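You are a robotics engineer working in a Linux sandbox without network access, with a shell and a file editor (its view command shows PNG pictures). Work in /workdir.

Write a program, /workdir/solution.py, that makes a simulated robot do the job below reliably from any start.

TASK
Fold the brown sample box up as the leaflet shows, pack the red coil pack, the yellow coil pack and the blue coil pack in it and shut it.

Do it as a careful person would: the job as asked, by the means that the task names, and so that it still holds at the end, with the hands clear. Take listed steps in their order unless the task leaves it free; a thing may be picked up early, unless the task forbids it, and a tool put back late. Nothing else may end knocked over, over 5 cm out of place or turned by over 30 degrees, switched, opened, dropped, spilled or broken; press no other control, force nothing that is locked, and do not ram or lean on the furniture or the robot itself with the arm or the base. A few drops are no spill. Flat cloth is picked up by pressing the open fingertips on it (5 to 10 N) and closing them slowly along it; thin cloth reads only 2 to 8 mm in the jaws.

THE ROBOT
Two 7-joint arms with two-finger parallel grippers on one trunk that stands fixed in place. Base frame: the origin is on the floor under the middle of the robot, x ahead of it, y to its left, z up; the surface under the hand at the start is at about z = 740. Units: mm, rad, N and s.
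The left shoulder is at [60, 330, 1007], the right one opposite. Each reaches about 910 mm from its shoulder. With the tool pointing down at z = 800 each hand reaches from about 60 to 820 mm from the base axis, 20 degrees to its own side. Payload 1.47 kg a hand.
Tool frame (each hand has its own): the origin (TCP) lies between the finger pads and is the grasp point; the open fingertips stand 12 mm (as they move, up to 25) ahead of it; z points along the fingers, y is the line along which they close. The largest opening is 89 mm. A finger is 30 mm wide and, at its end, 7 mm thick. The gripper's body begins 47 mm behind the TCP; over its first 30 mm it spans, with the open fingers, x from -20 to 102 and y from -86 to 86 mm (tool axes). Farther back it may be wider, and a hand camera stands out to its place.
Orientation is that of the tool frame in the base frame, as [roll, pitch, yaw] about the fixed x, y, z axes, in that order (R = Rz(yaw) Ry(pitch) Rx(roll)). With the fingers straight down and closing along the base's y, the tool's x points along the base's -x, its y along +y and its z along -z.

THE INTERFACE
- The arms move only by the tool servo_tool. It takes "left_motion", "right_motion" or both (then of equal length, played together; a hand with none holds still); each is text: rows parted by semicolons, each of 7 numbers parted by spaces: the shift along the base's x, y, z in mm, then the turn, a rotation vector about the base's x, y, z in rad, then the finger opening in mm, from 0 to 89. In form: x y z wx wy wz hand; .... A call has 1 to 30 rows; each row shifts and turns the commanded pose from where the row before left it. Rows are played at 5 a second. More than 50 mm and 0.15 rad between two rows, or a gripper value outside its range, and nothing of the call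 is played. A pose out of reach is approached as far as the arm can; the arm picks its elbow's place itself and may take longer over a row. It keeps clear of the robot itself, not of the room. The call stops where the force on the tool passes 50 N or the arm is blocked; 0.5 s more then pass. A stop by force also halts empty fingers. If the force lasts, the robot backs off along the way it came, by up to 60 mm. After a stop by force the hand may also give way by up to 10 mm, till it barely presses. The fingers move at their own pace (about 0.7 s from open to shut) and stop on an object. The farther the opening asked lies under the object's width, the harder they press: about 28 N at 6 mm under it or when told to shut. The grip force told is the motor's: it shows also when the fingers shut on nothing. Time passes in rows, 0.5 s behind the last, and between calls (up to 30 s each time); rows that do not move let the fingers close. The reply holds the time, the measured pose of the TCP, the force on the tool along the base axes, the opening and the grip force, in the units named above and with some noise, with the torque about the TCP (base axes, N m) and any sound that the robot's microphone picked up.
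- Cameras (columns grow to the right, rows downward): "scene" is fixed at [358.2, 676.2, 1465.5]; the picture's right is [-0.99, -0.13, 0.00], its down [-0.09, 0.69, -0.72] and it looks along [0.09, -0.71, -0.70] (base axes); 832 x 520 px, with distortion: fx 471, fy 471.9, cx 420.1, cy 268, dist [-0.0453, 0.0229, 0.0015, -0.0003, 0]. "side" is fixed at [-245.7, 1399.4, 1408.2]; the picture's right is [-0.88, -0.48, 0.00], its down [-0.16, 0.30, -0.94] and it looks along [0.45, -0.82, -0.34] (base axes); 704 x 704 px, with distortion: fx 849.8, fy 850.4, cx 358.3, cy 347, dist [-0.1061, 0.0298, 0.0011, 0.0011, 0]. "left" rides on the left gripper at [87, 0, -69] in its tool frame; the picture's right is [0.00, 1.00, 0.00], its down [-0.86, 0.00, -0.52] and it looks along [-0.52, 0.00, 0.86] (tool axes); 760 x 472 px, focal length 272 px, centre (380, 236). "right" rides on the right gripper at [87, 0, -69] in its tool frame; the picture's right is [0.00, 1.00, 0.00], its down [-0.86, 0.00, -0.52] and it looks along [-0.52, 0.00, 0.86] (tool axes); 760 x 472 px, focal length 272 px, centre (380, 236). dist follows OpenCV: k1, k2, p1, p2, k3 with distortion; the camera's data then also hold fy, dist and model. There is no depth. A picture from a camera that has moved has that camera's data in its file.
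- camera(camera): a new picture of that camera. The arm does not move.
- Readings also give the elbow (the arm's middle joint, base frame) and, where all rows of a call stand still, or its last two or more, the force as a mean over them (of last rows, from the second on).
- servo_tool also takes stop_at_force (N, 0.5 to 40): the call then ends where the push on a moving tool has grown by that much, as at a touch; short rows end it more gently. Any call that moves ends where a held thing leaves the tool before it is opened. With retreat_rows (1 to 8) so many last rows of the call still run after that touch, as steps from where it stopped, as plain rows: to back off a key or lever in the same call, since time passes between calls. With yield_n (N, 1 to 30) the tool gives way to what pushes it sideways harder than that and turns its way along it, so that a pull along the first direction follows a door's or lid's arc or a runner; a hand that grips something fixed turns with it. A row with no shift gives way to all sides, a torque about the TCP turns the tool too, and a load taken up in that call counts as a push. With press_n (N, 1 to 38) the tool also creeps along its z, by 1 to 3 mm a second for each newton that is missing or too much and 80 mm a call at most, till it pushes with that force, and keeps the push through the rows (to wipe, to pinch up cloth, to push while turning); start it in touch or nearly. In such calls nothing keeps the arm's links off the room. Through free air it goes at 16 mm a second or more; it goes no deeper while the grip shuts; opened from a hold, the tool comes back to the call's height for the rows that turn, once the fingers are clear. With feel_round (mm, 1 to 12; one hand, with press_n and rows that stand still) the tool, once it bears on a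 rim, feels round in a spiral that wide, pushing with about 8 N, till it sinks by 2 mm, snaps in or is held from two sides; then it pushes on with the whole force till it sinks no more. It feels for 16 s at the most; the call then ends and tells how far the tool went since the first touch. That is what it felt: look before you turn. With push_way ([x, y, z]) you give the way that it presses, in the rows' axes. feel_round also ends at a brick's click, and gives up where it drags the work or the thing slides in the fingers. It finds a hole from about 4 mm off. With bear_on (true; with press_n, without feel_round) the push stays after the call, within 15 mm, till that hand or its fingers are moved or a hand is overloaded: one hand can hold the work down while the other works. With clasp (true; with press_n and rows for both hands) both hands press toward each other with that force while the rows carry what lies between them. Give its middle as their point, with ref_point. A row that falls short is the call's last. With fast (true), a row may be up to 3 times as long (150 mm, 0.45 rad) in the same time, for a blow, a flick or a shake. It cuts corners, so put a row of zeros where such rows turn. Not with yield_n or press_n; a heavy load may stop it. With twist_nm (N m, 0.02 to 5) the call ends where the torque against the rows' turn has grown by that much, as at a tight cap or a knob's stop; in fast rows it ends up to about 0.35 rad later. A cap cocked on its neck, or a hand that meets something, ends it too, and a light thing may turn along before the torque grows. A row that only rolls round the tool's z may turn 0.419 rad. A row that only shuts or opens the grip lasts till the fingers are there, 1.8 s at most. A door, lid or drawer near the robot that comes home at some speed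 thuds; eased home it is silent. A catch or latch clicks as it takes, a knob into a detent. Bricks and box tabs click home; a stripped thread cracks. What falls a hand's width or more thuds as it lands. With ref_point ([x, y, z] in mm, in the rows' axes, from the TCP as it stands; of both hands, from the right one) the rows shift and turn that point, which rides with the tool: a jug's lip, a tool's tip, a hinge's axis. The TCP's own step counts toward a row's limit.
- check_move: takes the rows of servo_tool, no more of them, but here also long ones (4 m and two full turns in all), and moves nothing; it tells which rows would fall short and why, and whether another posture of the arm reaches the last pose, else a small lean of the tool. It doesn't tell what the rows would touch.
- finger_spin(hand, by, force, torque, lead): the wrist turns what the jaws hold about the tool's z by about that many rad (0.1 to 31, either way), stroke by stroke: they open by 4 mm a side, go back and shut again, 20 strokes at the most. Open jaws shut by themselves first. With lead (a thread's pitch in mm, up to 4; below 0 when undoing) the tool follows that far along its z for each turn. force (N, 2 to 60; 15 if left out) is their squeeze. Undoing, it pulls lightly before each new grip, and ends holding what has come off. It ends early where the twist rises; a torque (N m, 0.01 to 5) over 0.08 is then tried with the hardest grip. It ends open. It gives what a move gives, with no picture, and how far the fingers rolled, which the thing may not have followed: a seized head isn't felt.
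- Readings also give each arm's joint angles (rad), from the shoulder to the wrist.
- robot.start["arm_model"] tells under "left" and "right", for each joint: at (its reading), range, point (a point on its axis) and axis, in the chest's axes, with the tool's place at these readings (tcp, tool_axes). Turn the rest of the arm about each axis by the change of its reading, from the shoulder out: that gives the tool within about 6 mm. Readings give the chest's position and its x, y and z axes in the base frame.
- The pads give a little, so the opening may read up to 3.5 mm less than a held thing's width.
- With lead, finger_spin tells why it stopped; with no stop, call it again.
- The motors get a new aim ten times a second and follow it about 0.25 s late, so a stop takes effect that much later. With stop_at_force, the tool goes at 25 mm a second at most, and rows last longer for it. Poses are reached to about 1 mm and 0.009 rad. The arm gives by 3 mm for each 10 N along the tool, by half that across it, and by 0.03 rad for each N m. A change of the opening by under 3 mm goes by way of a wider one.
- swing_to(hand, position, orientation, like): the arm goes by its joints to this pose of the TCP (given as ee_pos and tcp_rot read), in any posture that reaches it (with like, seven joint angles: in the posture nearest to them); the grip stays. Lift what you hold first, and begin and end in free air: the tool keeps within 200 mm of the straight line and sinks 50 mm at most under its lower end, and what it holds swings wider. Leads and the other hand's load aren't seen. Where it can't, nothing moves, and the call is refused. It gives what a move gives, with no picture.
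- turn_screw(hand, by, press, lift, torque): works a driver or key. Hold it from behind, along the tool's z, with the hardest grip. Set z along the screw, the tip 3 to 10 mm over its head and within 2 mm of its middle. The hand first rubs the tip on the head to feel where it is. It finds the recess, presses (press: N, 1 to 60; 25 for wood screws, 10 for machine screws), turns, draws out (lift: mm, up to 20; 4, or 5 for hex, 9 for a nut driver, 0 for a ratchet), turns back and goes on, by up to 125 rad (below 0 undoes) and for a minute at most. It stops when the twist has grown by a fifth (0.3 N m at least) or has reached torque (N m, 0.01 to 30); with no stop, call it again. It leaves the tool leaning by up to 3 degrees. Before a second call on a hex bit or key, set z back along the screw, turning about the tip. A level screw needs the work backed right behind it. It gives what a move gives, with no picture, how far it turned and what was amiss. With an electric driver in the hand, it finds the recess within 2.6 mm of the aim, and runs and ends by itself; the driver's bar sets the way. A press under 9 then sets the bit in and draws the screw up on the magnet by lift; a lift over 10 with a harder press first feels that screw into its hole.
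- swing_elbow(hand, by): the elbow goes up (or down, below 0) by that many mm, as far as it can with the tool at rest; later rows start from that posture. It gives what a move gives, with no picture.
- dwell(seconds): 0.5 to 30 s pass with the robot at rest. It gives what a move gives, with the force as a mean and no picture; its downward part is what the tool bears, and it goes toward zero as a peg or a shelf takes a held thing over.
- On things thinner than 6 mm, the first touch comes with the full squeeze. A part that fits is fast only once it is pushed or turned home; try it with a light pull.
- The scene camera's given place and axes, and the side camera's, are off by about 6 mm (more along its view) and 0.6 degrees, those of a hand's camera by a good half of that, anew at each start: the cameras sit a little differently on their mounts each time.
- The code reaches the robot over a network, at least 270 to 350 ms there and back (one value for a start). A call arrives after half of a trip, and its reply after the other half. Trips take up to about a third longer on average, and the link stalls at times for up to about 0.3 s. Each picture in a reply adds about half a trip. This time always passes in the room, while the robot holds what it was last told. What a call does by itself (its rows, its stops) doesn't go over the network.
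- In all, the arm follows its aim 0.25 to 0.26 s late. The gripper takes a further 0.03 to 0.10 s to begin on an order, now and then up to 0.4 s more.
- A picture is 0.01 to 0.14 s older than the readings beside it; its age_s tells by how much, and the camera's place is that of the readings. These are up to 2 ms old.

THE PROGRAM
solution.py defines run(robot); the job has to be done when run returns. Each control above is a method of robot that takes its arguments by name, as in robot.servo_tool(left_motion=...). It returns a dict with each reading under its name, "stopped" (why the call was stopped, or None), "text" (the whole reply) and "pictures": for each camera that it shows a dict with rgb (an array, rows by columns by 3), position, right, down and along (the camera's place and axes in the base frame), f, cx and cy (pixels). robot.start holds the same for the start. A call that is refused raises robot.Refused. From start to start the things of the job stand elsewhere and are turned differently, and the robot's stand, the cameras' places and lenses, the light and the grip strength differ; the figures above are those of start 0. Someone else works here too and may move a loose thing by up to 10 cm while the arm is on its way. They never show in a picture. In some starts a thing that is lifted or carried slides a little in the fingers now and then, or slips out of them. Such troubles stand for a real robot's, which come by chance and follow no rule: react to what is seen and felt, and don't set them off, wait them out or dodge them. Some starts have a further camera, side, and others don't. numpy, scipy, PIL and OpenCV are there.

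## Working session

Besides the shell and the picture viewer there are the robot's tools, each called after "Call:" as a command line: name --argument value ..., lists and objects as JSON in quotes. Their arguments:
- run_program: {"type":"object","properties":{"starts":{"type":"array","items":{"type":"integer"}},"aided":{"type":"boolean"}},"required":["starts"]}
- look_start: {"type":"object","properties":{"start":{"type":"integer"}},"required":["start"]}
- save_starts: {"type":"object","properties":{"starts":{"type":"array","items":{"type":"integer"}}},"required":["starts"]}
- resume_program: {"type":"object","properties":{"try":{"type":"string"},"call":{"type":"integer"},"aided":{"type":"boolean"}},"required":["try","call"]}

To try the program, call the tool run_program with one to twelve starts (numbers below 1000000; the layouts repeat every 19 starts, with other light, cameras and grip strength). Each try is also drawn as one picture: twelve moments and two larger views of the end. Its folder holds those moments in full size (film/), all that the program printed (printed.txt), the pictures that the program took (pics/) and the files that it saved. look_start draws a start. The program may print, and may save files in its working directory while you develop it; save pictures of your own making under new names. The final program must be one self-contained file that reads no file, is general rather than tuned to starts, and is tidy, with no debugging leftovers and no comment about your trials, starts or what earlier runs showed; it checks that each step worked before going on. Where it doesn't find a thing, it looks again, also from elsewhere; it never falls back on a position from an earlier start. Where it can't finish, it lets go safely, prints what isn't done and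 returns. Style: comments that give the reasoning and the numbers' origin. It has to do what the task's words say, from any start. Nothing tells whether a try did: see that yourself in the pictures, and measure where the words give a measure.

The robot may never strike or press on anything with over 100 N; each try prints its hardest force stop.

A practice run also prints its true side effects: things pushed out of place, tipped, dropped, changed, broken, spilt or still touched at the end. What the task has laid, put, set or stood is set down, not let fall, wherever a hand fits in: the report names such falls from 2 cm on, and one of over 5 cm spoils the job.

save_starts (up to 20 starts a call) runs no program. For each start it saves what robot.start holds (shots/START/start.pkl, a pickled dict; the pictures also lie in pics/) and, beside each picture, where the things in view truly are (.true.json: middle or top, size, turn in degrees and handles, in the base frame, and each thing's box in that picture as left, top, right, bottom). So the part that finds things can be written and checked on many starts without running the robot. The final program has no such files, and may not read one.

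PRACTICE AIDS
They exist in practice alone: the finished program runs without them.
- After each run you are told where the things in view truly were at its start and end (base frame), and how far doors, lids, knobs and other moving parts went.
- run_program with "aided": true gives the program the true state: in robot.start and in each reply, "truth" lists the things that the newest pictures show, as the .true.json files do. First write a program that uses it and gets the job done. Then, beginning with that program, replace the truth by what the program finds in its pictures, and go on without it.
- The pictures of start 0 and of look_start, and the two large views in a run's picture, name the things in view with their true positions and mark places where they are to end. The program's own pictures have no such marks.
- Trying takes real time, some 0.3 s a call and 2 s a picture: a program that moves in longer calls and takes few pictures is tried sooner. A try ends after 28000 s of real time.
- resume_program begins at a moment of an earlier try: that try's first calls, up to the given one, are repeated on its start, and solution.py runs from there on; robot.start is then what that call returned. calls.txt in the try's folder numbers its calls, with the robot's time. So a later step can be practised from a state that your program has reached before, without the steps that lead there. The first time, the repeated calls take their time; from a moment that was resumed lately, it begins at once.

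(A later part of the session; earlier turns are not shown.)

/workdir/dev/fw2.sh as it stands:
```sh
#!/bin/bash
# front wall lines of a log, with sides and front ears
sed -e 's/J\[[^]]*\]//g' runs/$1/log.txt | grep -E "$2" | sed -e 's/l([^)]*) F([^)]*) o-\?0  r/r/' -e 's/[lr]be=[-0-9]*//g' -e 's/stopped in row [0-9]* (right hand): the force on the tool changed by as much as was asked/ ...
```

Call:
run_program --starts '[304,619,303,13]' --aided true

```text
start 304: the program ran to its end; ended at 488 s after 235 calls; force stops 0; side effects: none; picture: runs/058_start304/film.png
truly, at the start (base frame, mm): brown sample box middle [401.0, 12.0, 741.0], turned -7.0 degrees; red coil pack middle [563.0, -335.0, 757.0], turned 69.0 degrees; brown sample box inside top [401.0, 13.0, 743.0], turned -7.0 degrees; yellow coil pack middle [503.0, -308.0, 757.0], turned 64.0 degrees; blue coil pack middle [442.0, -282.0, 757.0], turned 68.0 degrees; sample board middle [503.0, -308.0, 743.0], turned 67.0 degrees; brown sample box right side middle [511.0, -2.0, 741.0], turned to 0.0 degrees (shut 90.0, open 0.0); brown sample box right back ear middle [525.0, 112.0, 741.0], turned to 0.0 degrees (shut 90.0, open 0.0); brown sample box back wall middle [415.0, 126.0, 741.0], turned to -0.0 degrees (shut 90.0, open 0.0); brown sample box right front ear middle [496.0, -119.0, 741.0], turned to -0.0 degrees (shut 90.0, open 0.0); brown sample box front wall middle [386.0, -103.0, 741.0], turned to -0.0 degrees (shut 90.0, open 0.0); brown sample box wall top middle [383.0, -131.0, 741.0], turned to -0.0 degrees (shut 90.0, open 0.0); brown sample box left side middle [291.0, 25.0, 741.0], turned to 0.0 degrees (shut 90.0, open 0.0); brown sample box inner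 wall middle [380.0, -157.0, 741.0], turned to 0.0 degrees (shut 90.0, open 0.0); brown sample box left back ear middle [305.0, 140.0, 741.0], turned to 0.0 degrees (shut 90.0, open 0.0); brown sample box left front ear middle [277.0, -91.0, 741.0], turned to -0.0 degrees (shut 90.0, open 0.0)
truly, at the end (base frame, mm): brown sample box middle [412.0, 157.0, 741.0], turned -5.0 degrees; red coil pack middle [563.0, -335.0, 757.0], turned 69.0 degrees; brown sample box inside top [412.0, 159.0, 743.0], turned -5.0 degrees; yellow coil pack middle [503.0, -308.0, 757.0], turned 64.0 degrees; blue coil pack middle [442.0, -282.0, 757.0], turned 68.0 degrees; brown sample box back wall middle [421.0, 272.0, 742.0], turned to 0.0 degrees (shut 90.0, open 0.0); brown sample box wall top middle [405.0, 69.0, 789.0], turned to 93.7 degrees (shut 90.0, open 0.0); brown sample box left back ear middle [317.0, 274.0, 765.0], turned to -39.3 degrees (shut 90.0, open 0.0); brown sample box right back ear middle [523.0, 258.0, 765.0], turned to -38.4 degrees (shut 90.0, open 0.0); brown sample box left side middle [325.0, 164.0, 766.0], turned to 90.0 degrees (shut 90.0, open 0.0); brown sample box right side middle [498.0, 150.0, 766.0], turned to 90.0 degrees (shut 90.0, open 0.0); brown sample box front wall middle [404.0, 65.0, 766.0], turned to 89.4 degrees (shut 90.0, open 0.0); brown sample box inner wall middle [405.0, 72.0, 765.0], turned to 85.5 degrees (shut 90.0, open 0.0); brown sample box left front ear middle [348.0, 73.0, 766.0], turned to 89.6 degrees (shut 90.0, open 0.0); brown sample box right front ear middle [462.0, 64.0, 766.0], turned to 89.6 degrees (shut 90.0, open 0.0); brown sample box lid middle [430.0, 382.0, 742.0], turned to -0.0 degrees (shut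 90.0, open 0.0)
truly, parts that move: brown sample box right side turns from 90 (shut) to 0 (open) degrees: 0 at the start, 0 to 157.7 on the way, 90 at the end; brown sample box right back ear turns from 90 (shut) to 0 (open) degrees: 0 at the start, -68.7 to 0.1 on the way, -38.4 at the end; brown sample box back wall turns from 90 (shut) to 0 (open) degrees: -0 at the start, -0 to 1.6 on the way, 0 at the end; brown sample box right front ear turns from 90 (shut) to 0 (open) degrees: -0 at the start, -68.8 to 140.3 on the way, 89.6 at the end; brown sample box front wall turns from 90 (shut) to 0 (open) degrees: -0 at the start, -0.1 to 90.5 on the way, 89.4 at the end; brown sample box wall top turns from 90 (shut) to 0 (open) degrees: -0 at the start, -0 to 97.6 on the way, 93.7 at the end; brown sample box left side turns from 90 (shut) to 0 (open) degrees: 0 at the start, 0 to 158.1 on the way, 90 at the end; brown sample box inner wall turns from 90 (shut) to 0 (open) degrees: 0 at the start, 0 to 109.4 on the way, 85.5 at the end

start 619: the program ran to its end; ended at 483 s after 236 calls; force stops 0; side effects: none; picture: runs/058_start619/film.png
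truly, at the start (base frame, mm): brown sample box middle [488.0, 240.0, 741.0], turned 33.0 degrees; red coil pack middle [402.0, -134.0, 757.0], turned -123.0 degrees; brown sample box inside top [487.0, 242.0, 743.0], turned 33.0 degrees; yellow coil pack middle [456.0, -172.0, 757.0], turned -128.0 degrees; blue coil pack middle [510.0, -210.0, 757.0], turned -124.0 degrees; sample board middle [456.0, -172.0, 743.0], turned -125.0 degrees; brown sample box left side middle [395.0, 180.0, 741.0], turned to 0.0 degrees (shut 90.0, open 0.0); brown sample box left front ear middle [458.0, 82.0, 741.0], turned to -0.0 degrees (shut 90.0, open 0.0); brown sample box front wall middle [551.0, 143.0, 741.0], turned to -0.0 degrees (shut 90.0, open 0.0); brown sample box left back ear middle [333.0, 277.0, 741.0], turned to 0.0 degrees (shut 90.0, open 0.0); brown sample box wall top middle [565.0, 120.0, 741.0], turned to -0.0 degrees (shut 90.0, open 0.0); brown sample box back wall middle [425.0, 338.0, 741.0], turned to -0.0 degrees (shut 90.0, open 0.0); brown sample box inner wall middle [580.0, 97.0, 741.0], turned to 0.0 degrees (shut 90.0, open 0.0); brown sample box right side middle [581.0, 300.0, 741.0], turned to 0.0 degrees (shut 90.0, open 0.0); brown sample box right front ear middle [644.0, 201.0, 741.0], turned to -0.0 degrees (shut 90.0, open 0.0); brown sample box right back ear middle [519.0, 397.0, 741.0], turned to 0.0 degrees (shut 90.0, open 0.0)
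truly, at the end (base frame, mm): brown sample box middle [411.0, 173.0, 741.0], turned -2.0 degrees; red coil pack middle [402.0, -134.0, 757.0], turned -123.0 degrees; brown sample box inside top [411.0, 174.0, 743.0], turned -2.0 degrees; yellow coil pack middle [456.0, -172.0, 757.0], turned -128.0 degrees; blue coil pack middle [510.0, -210.0, 757.0], turned -124.0 degrees; brown sample box back wall middle [415.0, 288.0, 742.0], turned to 0.1 degrees (shut 90.0, open 0.0); brown sample box wall top middle [408.0, 84.0, 789.0], turned to 93.9 degrees (shut 90.0, open 0.0); brown sample box left back ear middle [312.0, 286.0, 765.0], turned to -38.2 degrees (shut 90.0, open 0.0); brown sample box right back ear middle [513.0, 282.0, 765.0], turned to -25.6 degrees (shut 90.0, open 0.0); brown sample box left side middle [325.0, 176.0, 766.0], turned to 90.0 degrees (shut 90.0, open 0.0); brown sample box right side middle [497.0, 170.0, 766.0], turned to 89.9 degrees (shut 90.0, open 0.0); brown sample box front wall middle [408.0, 81.0, 766.0], turned to 89.4 degrees (shut 90.0, open 0.0); brown sample box inner wall middle [408.0, 88.0, 765.0], turned to 85.2 degrees (shut 90.0, open 0.0); brown sample box right front ear middle [465.0, 82.0, 766.0], turned to 89.6 degrees (shut 90.0, open 0.0); brown sample box left front ear middle [351.0, 86.0, 765.0], turned to 89.6 degrees (shut 90.0, open 0.0); brown sample box lid middle [419.0, 399.0, 742.0], turned to -0.2 degrees (shut 90.0, open 0.0)
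truly, parts that move: brown sample box left side turns from 90 (shut) to 0 (open) degrees: 0 at the start, 0 to 157.6 on the way, 90 at the end; brown sample box left front ear turns from 90 (shut) to 0 (open) degrees: -0 at the start, -68.4 to 141.6 on the way, 89.6 at the end; brown sample box front wall turns from 90 (shut) to 0 (open) degrees: -0 at the start, -0.1 to 90.6 on the way, 89.4 at the end; brown sample box left back ear turns from 90 (shut) to 0 (open) degrees: 0 at the start, -68.3 to 0.2 on the way, -38.2 at the end; brown sample box wall top turns from 90 (shut) to 0 (open) degrees: -0 at the start, -0 to 98 on the way, 93.9 at the end; brown sample box back wall turns from 90 (shut) to 0 (open) degrees: -0 at the start, -0 to 1.4 on the way, 0.1 at the end; brown sample box inner wall turns from 90 (shut) to 0 (open) degrees: 0 at the start, 0 to 109.2 on the way, 85.2 at the end; brown sample box right side turns from 90 (shut) to 0 (open) degrees: 0 at the start, 0 to 152.4 on the way, 89.9 at the end

start 303: the program ran to its end; ended at 514 s after 246 calls; force stops 1, the hardest at 50 N; side effects: none; picture: runs/058_start303/film.png
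truly, at the start (base frame, mm): brown sample box middle [370.0, 82.0, 741.0], turned -18.0 degrees; red coil pack middle [347.0, -223.0, 757.0], turned -160.0 degrees; brown sample box inside top [370.0, 84.0, 743.0], turned -18.0 degrees; yellow coil pack middle [367.0, -286.0, 757.0], turned -165.0 degrees; blue coil pack middle [388.0, -349.0, 757.0], turned -161.0 degrees; sample board middle [367.0, -286.0, 743.0], turned -162.0 degrees; brown sample box right side middle [475.0, 47.0, 741.0], turned to 0.0 degrees (shut 90.0, open 0.0); brown sample box front wall middle [333.0, -28.0, 741.0], turned to -0.0 degrees (shut 90.0, open 0.0); brown sample box wall top middle [324.0, -53.0, 741.0], turned to -0.0 degrees (shut 90.0, open 0.0); brown sample box back wall middle [406.0, 192.0, 741.0], turned to -0.0 degrees (shut 90.0, open 0.0); brown sample box left side middle [265.0, 117.0, 741.0], turned to 0.0 degrees (shut 90.0, open 0.0); brown sample box right front ear middle [437.0, -64.0, 741.0], turned to -0.0 degrees (shut 90.0, open 0.0); brown sample box right back ear middle [511.0, 157.0, 741.0], turned to 0.0 degrees (shut 90.0, open 0.0); brown sample box inner wall middle [316.0, -79.0, 741.0], turned to 0.0 degrees (shut 90.0, open 0.0); brown sample box left front ear middle [228.0, 6.0, 741.0], turned to -0.0 degrees (shut 90.0, open 0.0); brown sample box left back ear middle [301.0, 227.0, 741.0], turned to 0.0 degrees (shut 90.0, open 0.0)
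truly, at the end (base frame, mm): brown sample box middle [382.0, 126.0, 741.0], turned -1.0 degrees; red coil pack middle [347.0, -223.0, 757.0], turned -160.0 degrees; brown sample box inside top [382.0, 128.0, 743.0], turned -1.0 degrees; yellow coil pack middle [367.0, -286.0, 757.0], turned -165.0 degrees; blue coil pack middle [388.0, -349.0, 757.0], turned -161.0 degrees; brown sample box back wall middle [384.0, 242.0, 742.0], turned to 0.1 degrees (shut 90.0, open 0.0); brown sample box left back ear middle [281.0, 237.0, 766.0], turned to -38.1 degrees (shut 90.0, open 0.0); brown sample box wall top middle [381.0, 37.0, 789.0], turned to 93.8 degrees (shut 90.0, open 0.0); brown sample box left side middle [296.0, 127.0, 766.0], turned to 90.8 degrees (shut 90.0, open 0.0); brown sample box right back ear middle [481.0, 237.0, 765.0], turned to -22.3 degrees (shut 90.0, open 0.0); brown sample box right side middle [469.0, 124.0, 766.0], turned to 89.9 degrees (shut 90.0, open 0.0); brown sample box front wall middle [381.0, 34.0, 766.0], turned to 89.4 degrees (shut 90.0, open 0.0); brown sample box inner wall middle [381.0, 41.0, 765.0], turned to 85.3 degrees (shut 90.0, open 0.0); brown sample box left front ear middle [324.0, 38.0, 765.0], turned to 89.6 degrees (shut 90.0, open 0.0); brown sample box right front ear middle [438.0, 36.0, 766.0], turned to 89.6 degrees (shut 90.0, open 0.0); brown sample box lid middle [386.0, 352.0, 742.0], turned to -0.1 degrees (shut 90.0, open 0.0)
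truly, parts that move: brown sample box right side turns from 90 (shut) to 0 (open) degrees: 0 at the start, 0 to 150.8 on the way, 89.9 at the end; brown sample box front wall turns from 90 (shut) to 0 (open) degrees: -0 at the start, -0.1 to 90.6 on the way, 89.4 at the end; brown sample box wall top turns from 90 (shut) to 0 (open) degrees: -0 at the start, -0 to 98.3 on the way, 93.8 at the end; brown sample box back wall turns from 90 (shut) to 0 (open) degrees: -0 at the start, -0 to 1.6 on the way, 0.1 at the end; brown sample box left side turns from 90 (shut) to 0 (open) degrees: 0 at the start, 0 to 157.5 on the way, 90.8 at the end; brown sample box right front ear turns from 90 (shut) to 0 (open) degrees: -0 at the start, -45.3 to 138.3 on the way, 89.6 at the end; brown sample box right back ear turns from 90 (shut) to 0 (open) degrees: 0 at the start, -45.2 to 0.1 on the way, -22.3 at the end; brown sample box inner wall turns from 90 (shut) to 0 (open) degrees: 0 at the start, 0 to 109.1 on the way, 85.3 at the end
Could not slide the blank to where there is room: the hand ran against something.

start 13: the program ran to its end; ended at 478 s after 227 calls; force stops 0; side effects: none; picture: runs/058_start13/film.png
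truly, at the start (base frame, mm): brown sample box middle [438.0, 199.0, 741.0], turned -13.0 degrees; red coil pack middle [455.0, -180.0, 757.0], turned -65.0 degrees; brown sample box inside top [438.0, 200.0, 743.0], turned -13.0 degrees; yellow coil pack middle [516.0, -154.0, 757.0], turned -70.0 degrees; blue coil pack middle [577.0, -128.0, 757.0], turned -66.0 degrees; brown sample box right side middle [546.0, 174.0, 741.0], turned to 0.0 degrees (shut 90.0, open 0.0); brown sample box back wall middle [464.0, 312.0, 741.0], turned to -0.0 degrees (shut 90.0, open 0.0); box leaflet middle [708.0, 184.0, 873.0], turned -89.0 degrees; brown sample box right back ear middle [571.0, 286.0, 741.0], turned to 0.0 degrees (shut 90.0, open 0.0); brown sample box front wall middle [412.0, 86.0, 741.0], turned to -0.0 degrees (shut 90.0, open 0.0); brown sample box right front ear middle [519.0, 59.0, 741.0], turned to -0.0 degrees (shut 90.0, open 0.0); brown sample box left side middle [330.0, 224.0, 741.0], turned to 0.0 degrees (shut 90.0, open 0.0); brown sample box wall top middle [405.0, 59.0, 741.0], turned to -0.0 degrees (shut 90.0, open 0.0); brown sample box left back ear middle [356.0, 336.0, 741.0], turned to 0.0 degrees (shut 90.0, open 0.0); sample board middle [516.0, -154.0, 743.0], turned -67.0 degrees; brown sample box inner wall middle [399.0, 33.0, 741.0], turned to 0.0 degrees (shut 90.0, open 0.0)
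truly, at the end (base frame, mm): brown sample box middle [403.0, 150.0, 741.0], turned -1.0 degrees; red coil pack middle [455.0, -180.0, 757.0], turned -65.0 degrees; brown sample box inside top [403.0, 152.0, 743.0], turned -1.0 degrees; yellow coil pack middle [516.0, -154.0, 757.0], turned -70.0 degrees; blue coil pack middle [577.0, -128.0, 757.0], turned -66.0 degrees; brown sample box back wall middle [405.0, 266.0, 742.0], turned to 0.2 degrees (shut 90.0, open 0.0); brown sample box left back ear middle [303.0, 262.0, 765.0], turned to -35.2 degrees (shut 90.0, open 0.0); brown sample box wall top middle [402.0, 62.0, 789.0], turned to 93.8 degrees (shut 90.0, open 0.0); brown sample box left side middle [317.0, 152.0, 766.0], turned to 90.0 degrees (shut 90.0, open 0.0); brown sample box right back ear middle [507.0, 258.0, 766.0], turned to -37.5 degrees (shut 90.0, open 0.0); brown sample box right side middle [489.0, 149.0, 766.0], turned to 91.5 degrees (shut 90.0, open 0.0); brown sample box front wall middle [402.0, 58.0, 766.0], turned to 89.4 degrees (shut 90.0, open 0.0); brown sample box inner wall middle [402.0, 65.0, 765.0], turned to 85.3 degrees (shut 90.0, open 0.0); brown sample box left front ear middle [345.0, 63.0, 766.0], turned to 89.6 degrees (shut 90.0, open 0.0); brown sample box right front ear middle [459.0, 61.0, 765.0], turned to 89.6 degrees (shut 90.0, open 0.0); brown sample box lid middle [407.0, 376.0, 742.0], turned to -0.2 degrees (shut 90.0, open 0.0)
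truly, parts that move: brown sample box right side turns from 90 (shut) to 0 (open) degrees: 0 at the start, 0 to 157.5 on the way, 91.5 at the end; brown sample box back wall turns from 90 (shut) to 0 (open) degrees: -0 at the start, -0 to 1.2 on the way, 0.2 at the end; brown sample box right back ear turns from 90 (shut) to 0 (open) degrees: 0 at the start, -68 to 0.1 on the way, -37.5 at the end; brown sample box front wall turns from 90 (shut) to 0 (open) degrees: -0 at the start, -0.1 to 90.6 on the way, 89.4 at the end; brown sample box right front ear turns from 90 (shut) to 0 (open) degrees: -0 at the start, -68 to 162.6 on the way, 89.6 at the end; brown sample box left side turns from 90 (shut) to 0 (open) degrees: 0 at the start, 0 to 156.2 on the way, 90 at the end; brown sample box wall top turns from 90 (shut) to 0 (open) degrees: -0 at the start, -0 to 98 on the way, 93.8 at the end; brown sample box left back ear turns from 90 (shut) to 0 (open) degrees: 0 at the start, -64 to 0.2 on the way, -35.2 at the end
```

```bash
cd /workdir && cp dev/solution_050.py solution.py; for s in 304 619 303 13; do r=$(ls runs | grep start$s$ | tail -1); echo == $r; dev/fw2.sh $r "turn_inner|FAIL" | sed -e 's/[lr]fe=[0-9]* //g' | tail -8; echo pinch calls $(grep -c pinch_inner runs/$r/log.txt); grep heard runs/$r/log.txt | awk '{print $3}' | tr '\n' ' '; done
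```

```text
== 058_start304
207  turn_down r(0.4,-75.4,53.3) F(-0.2,-0.9,0.3) o46 | fw=86 iw=16 ls=89 rs=89 wt=59
208  turn_down r(0.9,-74.0,46.4) F(-1.6,-0.7,1.9) o46 | fw=85 iw=19 ls=89 rs=89 wt=71
209  turn_down r(1.2,-72.0,39.2) F(-0.8,-0.7,2.1) o46 | fw=87 iw=21 ls=89 rs=89 wt=81
210  turn_down r(1.2,-74.7,34.3) F(0.5,0.5,1.3) o39 | fw=88 iw=24 ls=89 rs=89 wt=90
211  turn_down r(1.0,-73.8,26.0) F(0.1,1.4,2.8) o39 | fw=89 iw=29 ls=90 rs=90 wt=97
212  turn_down r(0.6,-78.2,26.3) F(1.3,-0.0,2.2) o30 | fw=89 iw=39 ls=90 rs=90 wt=97
213  turn_down r(0.5,-77.8,26.9) F(1.2,1.8,1.0) o31 | fw=89 iw=38 ls=90 rs=90 wt=97 ! LEFT
214  turn_down r(1.0,-77.7,15.8) F(-1.0,-0.2,5.9) o31 | fw=89 iw=49 ls=90 rs=90 wt=98
pinch calls 7
pinch_inner_wall:1295 == 058_start619
201  turn_down r(1.1,-74.9,40.6) F(1.1,-1.3,0.0) o41 | fw=90 iw=23 ls=89 rs=89 wt=79 ! LEFT
202  turn_down r(1.0,-75.4,38.1) F(-0.4,-1.1,2.0) o41 | fw=90 iw=24 ls=89 rs=89 wt=82 ! LEFT
203  turn_down r(1.7,-76.2,34.9) F(0.1,-3.9,3.7) o38 | fw=90 iw=25 ls=89 rs=89 wt=87
204  turn_down r(1.8,-76.1,31.2) F(-2.0,-1.3,3.1) o41 | fw=88 iw=28 ls=90 rs=90 wt=91 ! LEFT
205  turn_down r(2.4,-75.2,27.6) F(1.7,-3.6,5.1) o41 | fw=90 iw=27 ls=90 rs=90 wt=95
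206  turn_down r(2.4,-79.7,25.9) F(0.9,-3.1,3.0) o32 | fw=90 iw=36 ls=90 rs=90 wt=98
207  turn_down r(1.7,-80.1,25.8) F(-0.6,-3.5,3.0) o32 | fw=88 iw=38 ls=90 rs=90 wt=97 ! LEFT
208  turn_down r(2.6,-79.9,19.7) F(0.2,-9.6,10.7) o32 | fw=90 iw=44 ls=90 rs=90 wt=98
pinch calls 14
pinch_inner_wall:1295 == 058_start303
212  turn_down r(0.7,-75.2,52.5) F(0.4,-4.8,-1.2) o46 | fw=90 iw=14 ls=91 rs=89 wt=58
213  turn_down r(0.7,-73.3,48.5) F(-1.9,-3.9,3.3) o46 | fw=90 iw=16 ls=91 rs=89 wt=66
214  turn_down r(1.6,-72.3,41.6) F(-0.7,-6.7,5.3) o46 | fw=90 iw=18 ls=91 rs=89 wt=77
215  turn_down r(1.9,-75.0,37.7) F(0.6,-1.7,-0.9) o40 | fw=90 iw=21 ls=91 rs=89 wt=85 ! LEFT
216  turn_down r(2.0,-75.1,37.6) F(1.2,-4.8,5.4) o40 | fw=90 iw=21 ls=91 rs=89 wt=86
217  turn_down r(1.9,-74.8,28.7) F(-0.2,-7.2,7.3) o41 | fw=90 iw=25 ls=91 rs=90 wt=95
218  turn_down r(2.1,-80.1,27.4) F(2.3,-5.1,2.3) o31 | fw=90 iw=36 ls=91 rs=90 wt=98
219  turn_down r(1.9,-79.9,18.7) F(1.9,-8.3,11.1) o32 | fw=90 iw=44 ls=91 rs=90 wt=98
pinch calls 13
pinch_inner_wall:1295 == 058_start13
198  turn_down r(-0.2,-76.2,57.4) F(-0.8,-4.3,1.7) o46 | fw=90 iw=16 ls=89 rs=92 wt=51
199  turn_down r(-0.4,-73.6,53.7) F(-1.5,-1.5,-0.7) o46 | fw=90 iw=16 ls=89 rs=92 wt=54
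200  turn_down r(0.5,-72.4,47.1) F(1.8,-0.7,1.3) o46 | fw=90 iw=19 ls=89 rs=92 wt=65
201  turn_down r(-0.1,-71.9,39.6) F(-0.4,-0.0,1.3) o46 | fw=90 iw=22 ls=89 rs=92 wt=77
202  turn_down r(0.6,-73.6,35.6) F(0.6,-0.7,2.0) o40 | fw=90 iw=26 ls=89 rs=92 wt=85
203  turn_down r(0.8,-74.0,27.9) F(0.3,-1.3,3.0) o40 | fw=90 iw=28 ls=90 rs=92 wt=94
204  turn_down r(0.5,-78.5,26.7) F(1.0,-0.9,-0.3) o31 | fw=90 iw=37 ls=90 rs=92 wt=98
205  turn_down r(1.2,-78.5,19.5) F(-0.9,-3.9,6.8) o31 | fw=90 iw=45 ls=90 rs=92 wt=98
pinch calls 8
pinch_inner_wall:1295 
```

```bash
cd /workdir; ls; ls dev; cat mk.sh; wc -l src/*.py; ls runs | tail -20
```

```text
__pycache__
dev
last.sh
lay.py
mk.sh
pics
rect.py
runs
shots
show.sh
solution.py
src
start0
cal.py
collect.py
drag.py
e0.py
e1.py
e10.py
e11.py
e12.py
e13.py
e14.py
e15.py
e16.py
e17.py
e18.py
e19.py
e2.py
e3.py
e4.py
e5.py
e6.py
e7.py
e9.py
ed.py
front.py
fw.sh
fw2.sh
harness.py
hf.py
jr.py
jumps.py
late.py
lib.py
light.npy
light.py
ov.py
pe1.txt
pe2.txt
peval.py
pk.py
pmov.py
pset.pkl
pset.py
pstat.py
roll.py
sides.sh
sl.py
solution_044.py
solution_050.py
spots.py
src_034
src_036
src_037
src_040
src_042
src_044
src_045
src_050
src_057
sum.py
t1.py
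t2.py
t3.py
t4.py
tv.py
viz.py
ym.png
ymask.py
#!/bin/bash
# ./mk.sh [harness files]: src/*.py + extras -> solution.py
cd /workdir; cat src/*.py "$@" > solution.py; python3 -m py_compile solution.py; wc -l solution.py
  120 src/10_box.py
  366 src/20_vision.py
  141 src/30_arms.py
   85 src/40_plan.py
  927 src/50_job.py
 1639 total
051_start615
051_start619
052_start615
053_start615
054_start615
054_start619
055_start615
055_start619
056_start307
056_start549
056_start615
056_start619
057_start301
057_start304
057_start307
057_start619
058_start13
058_start303
058_start304
058_start619
```

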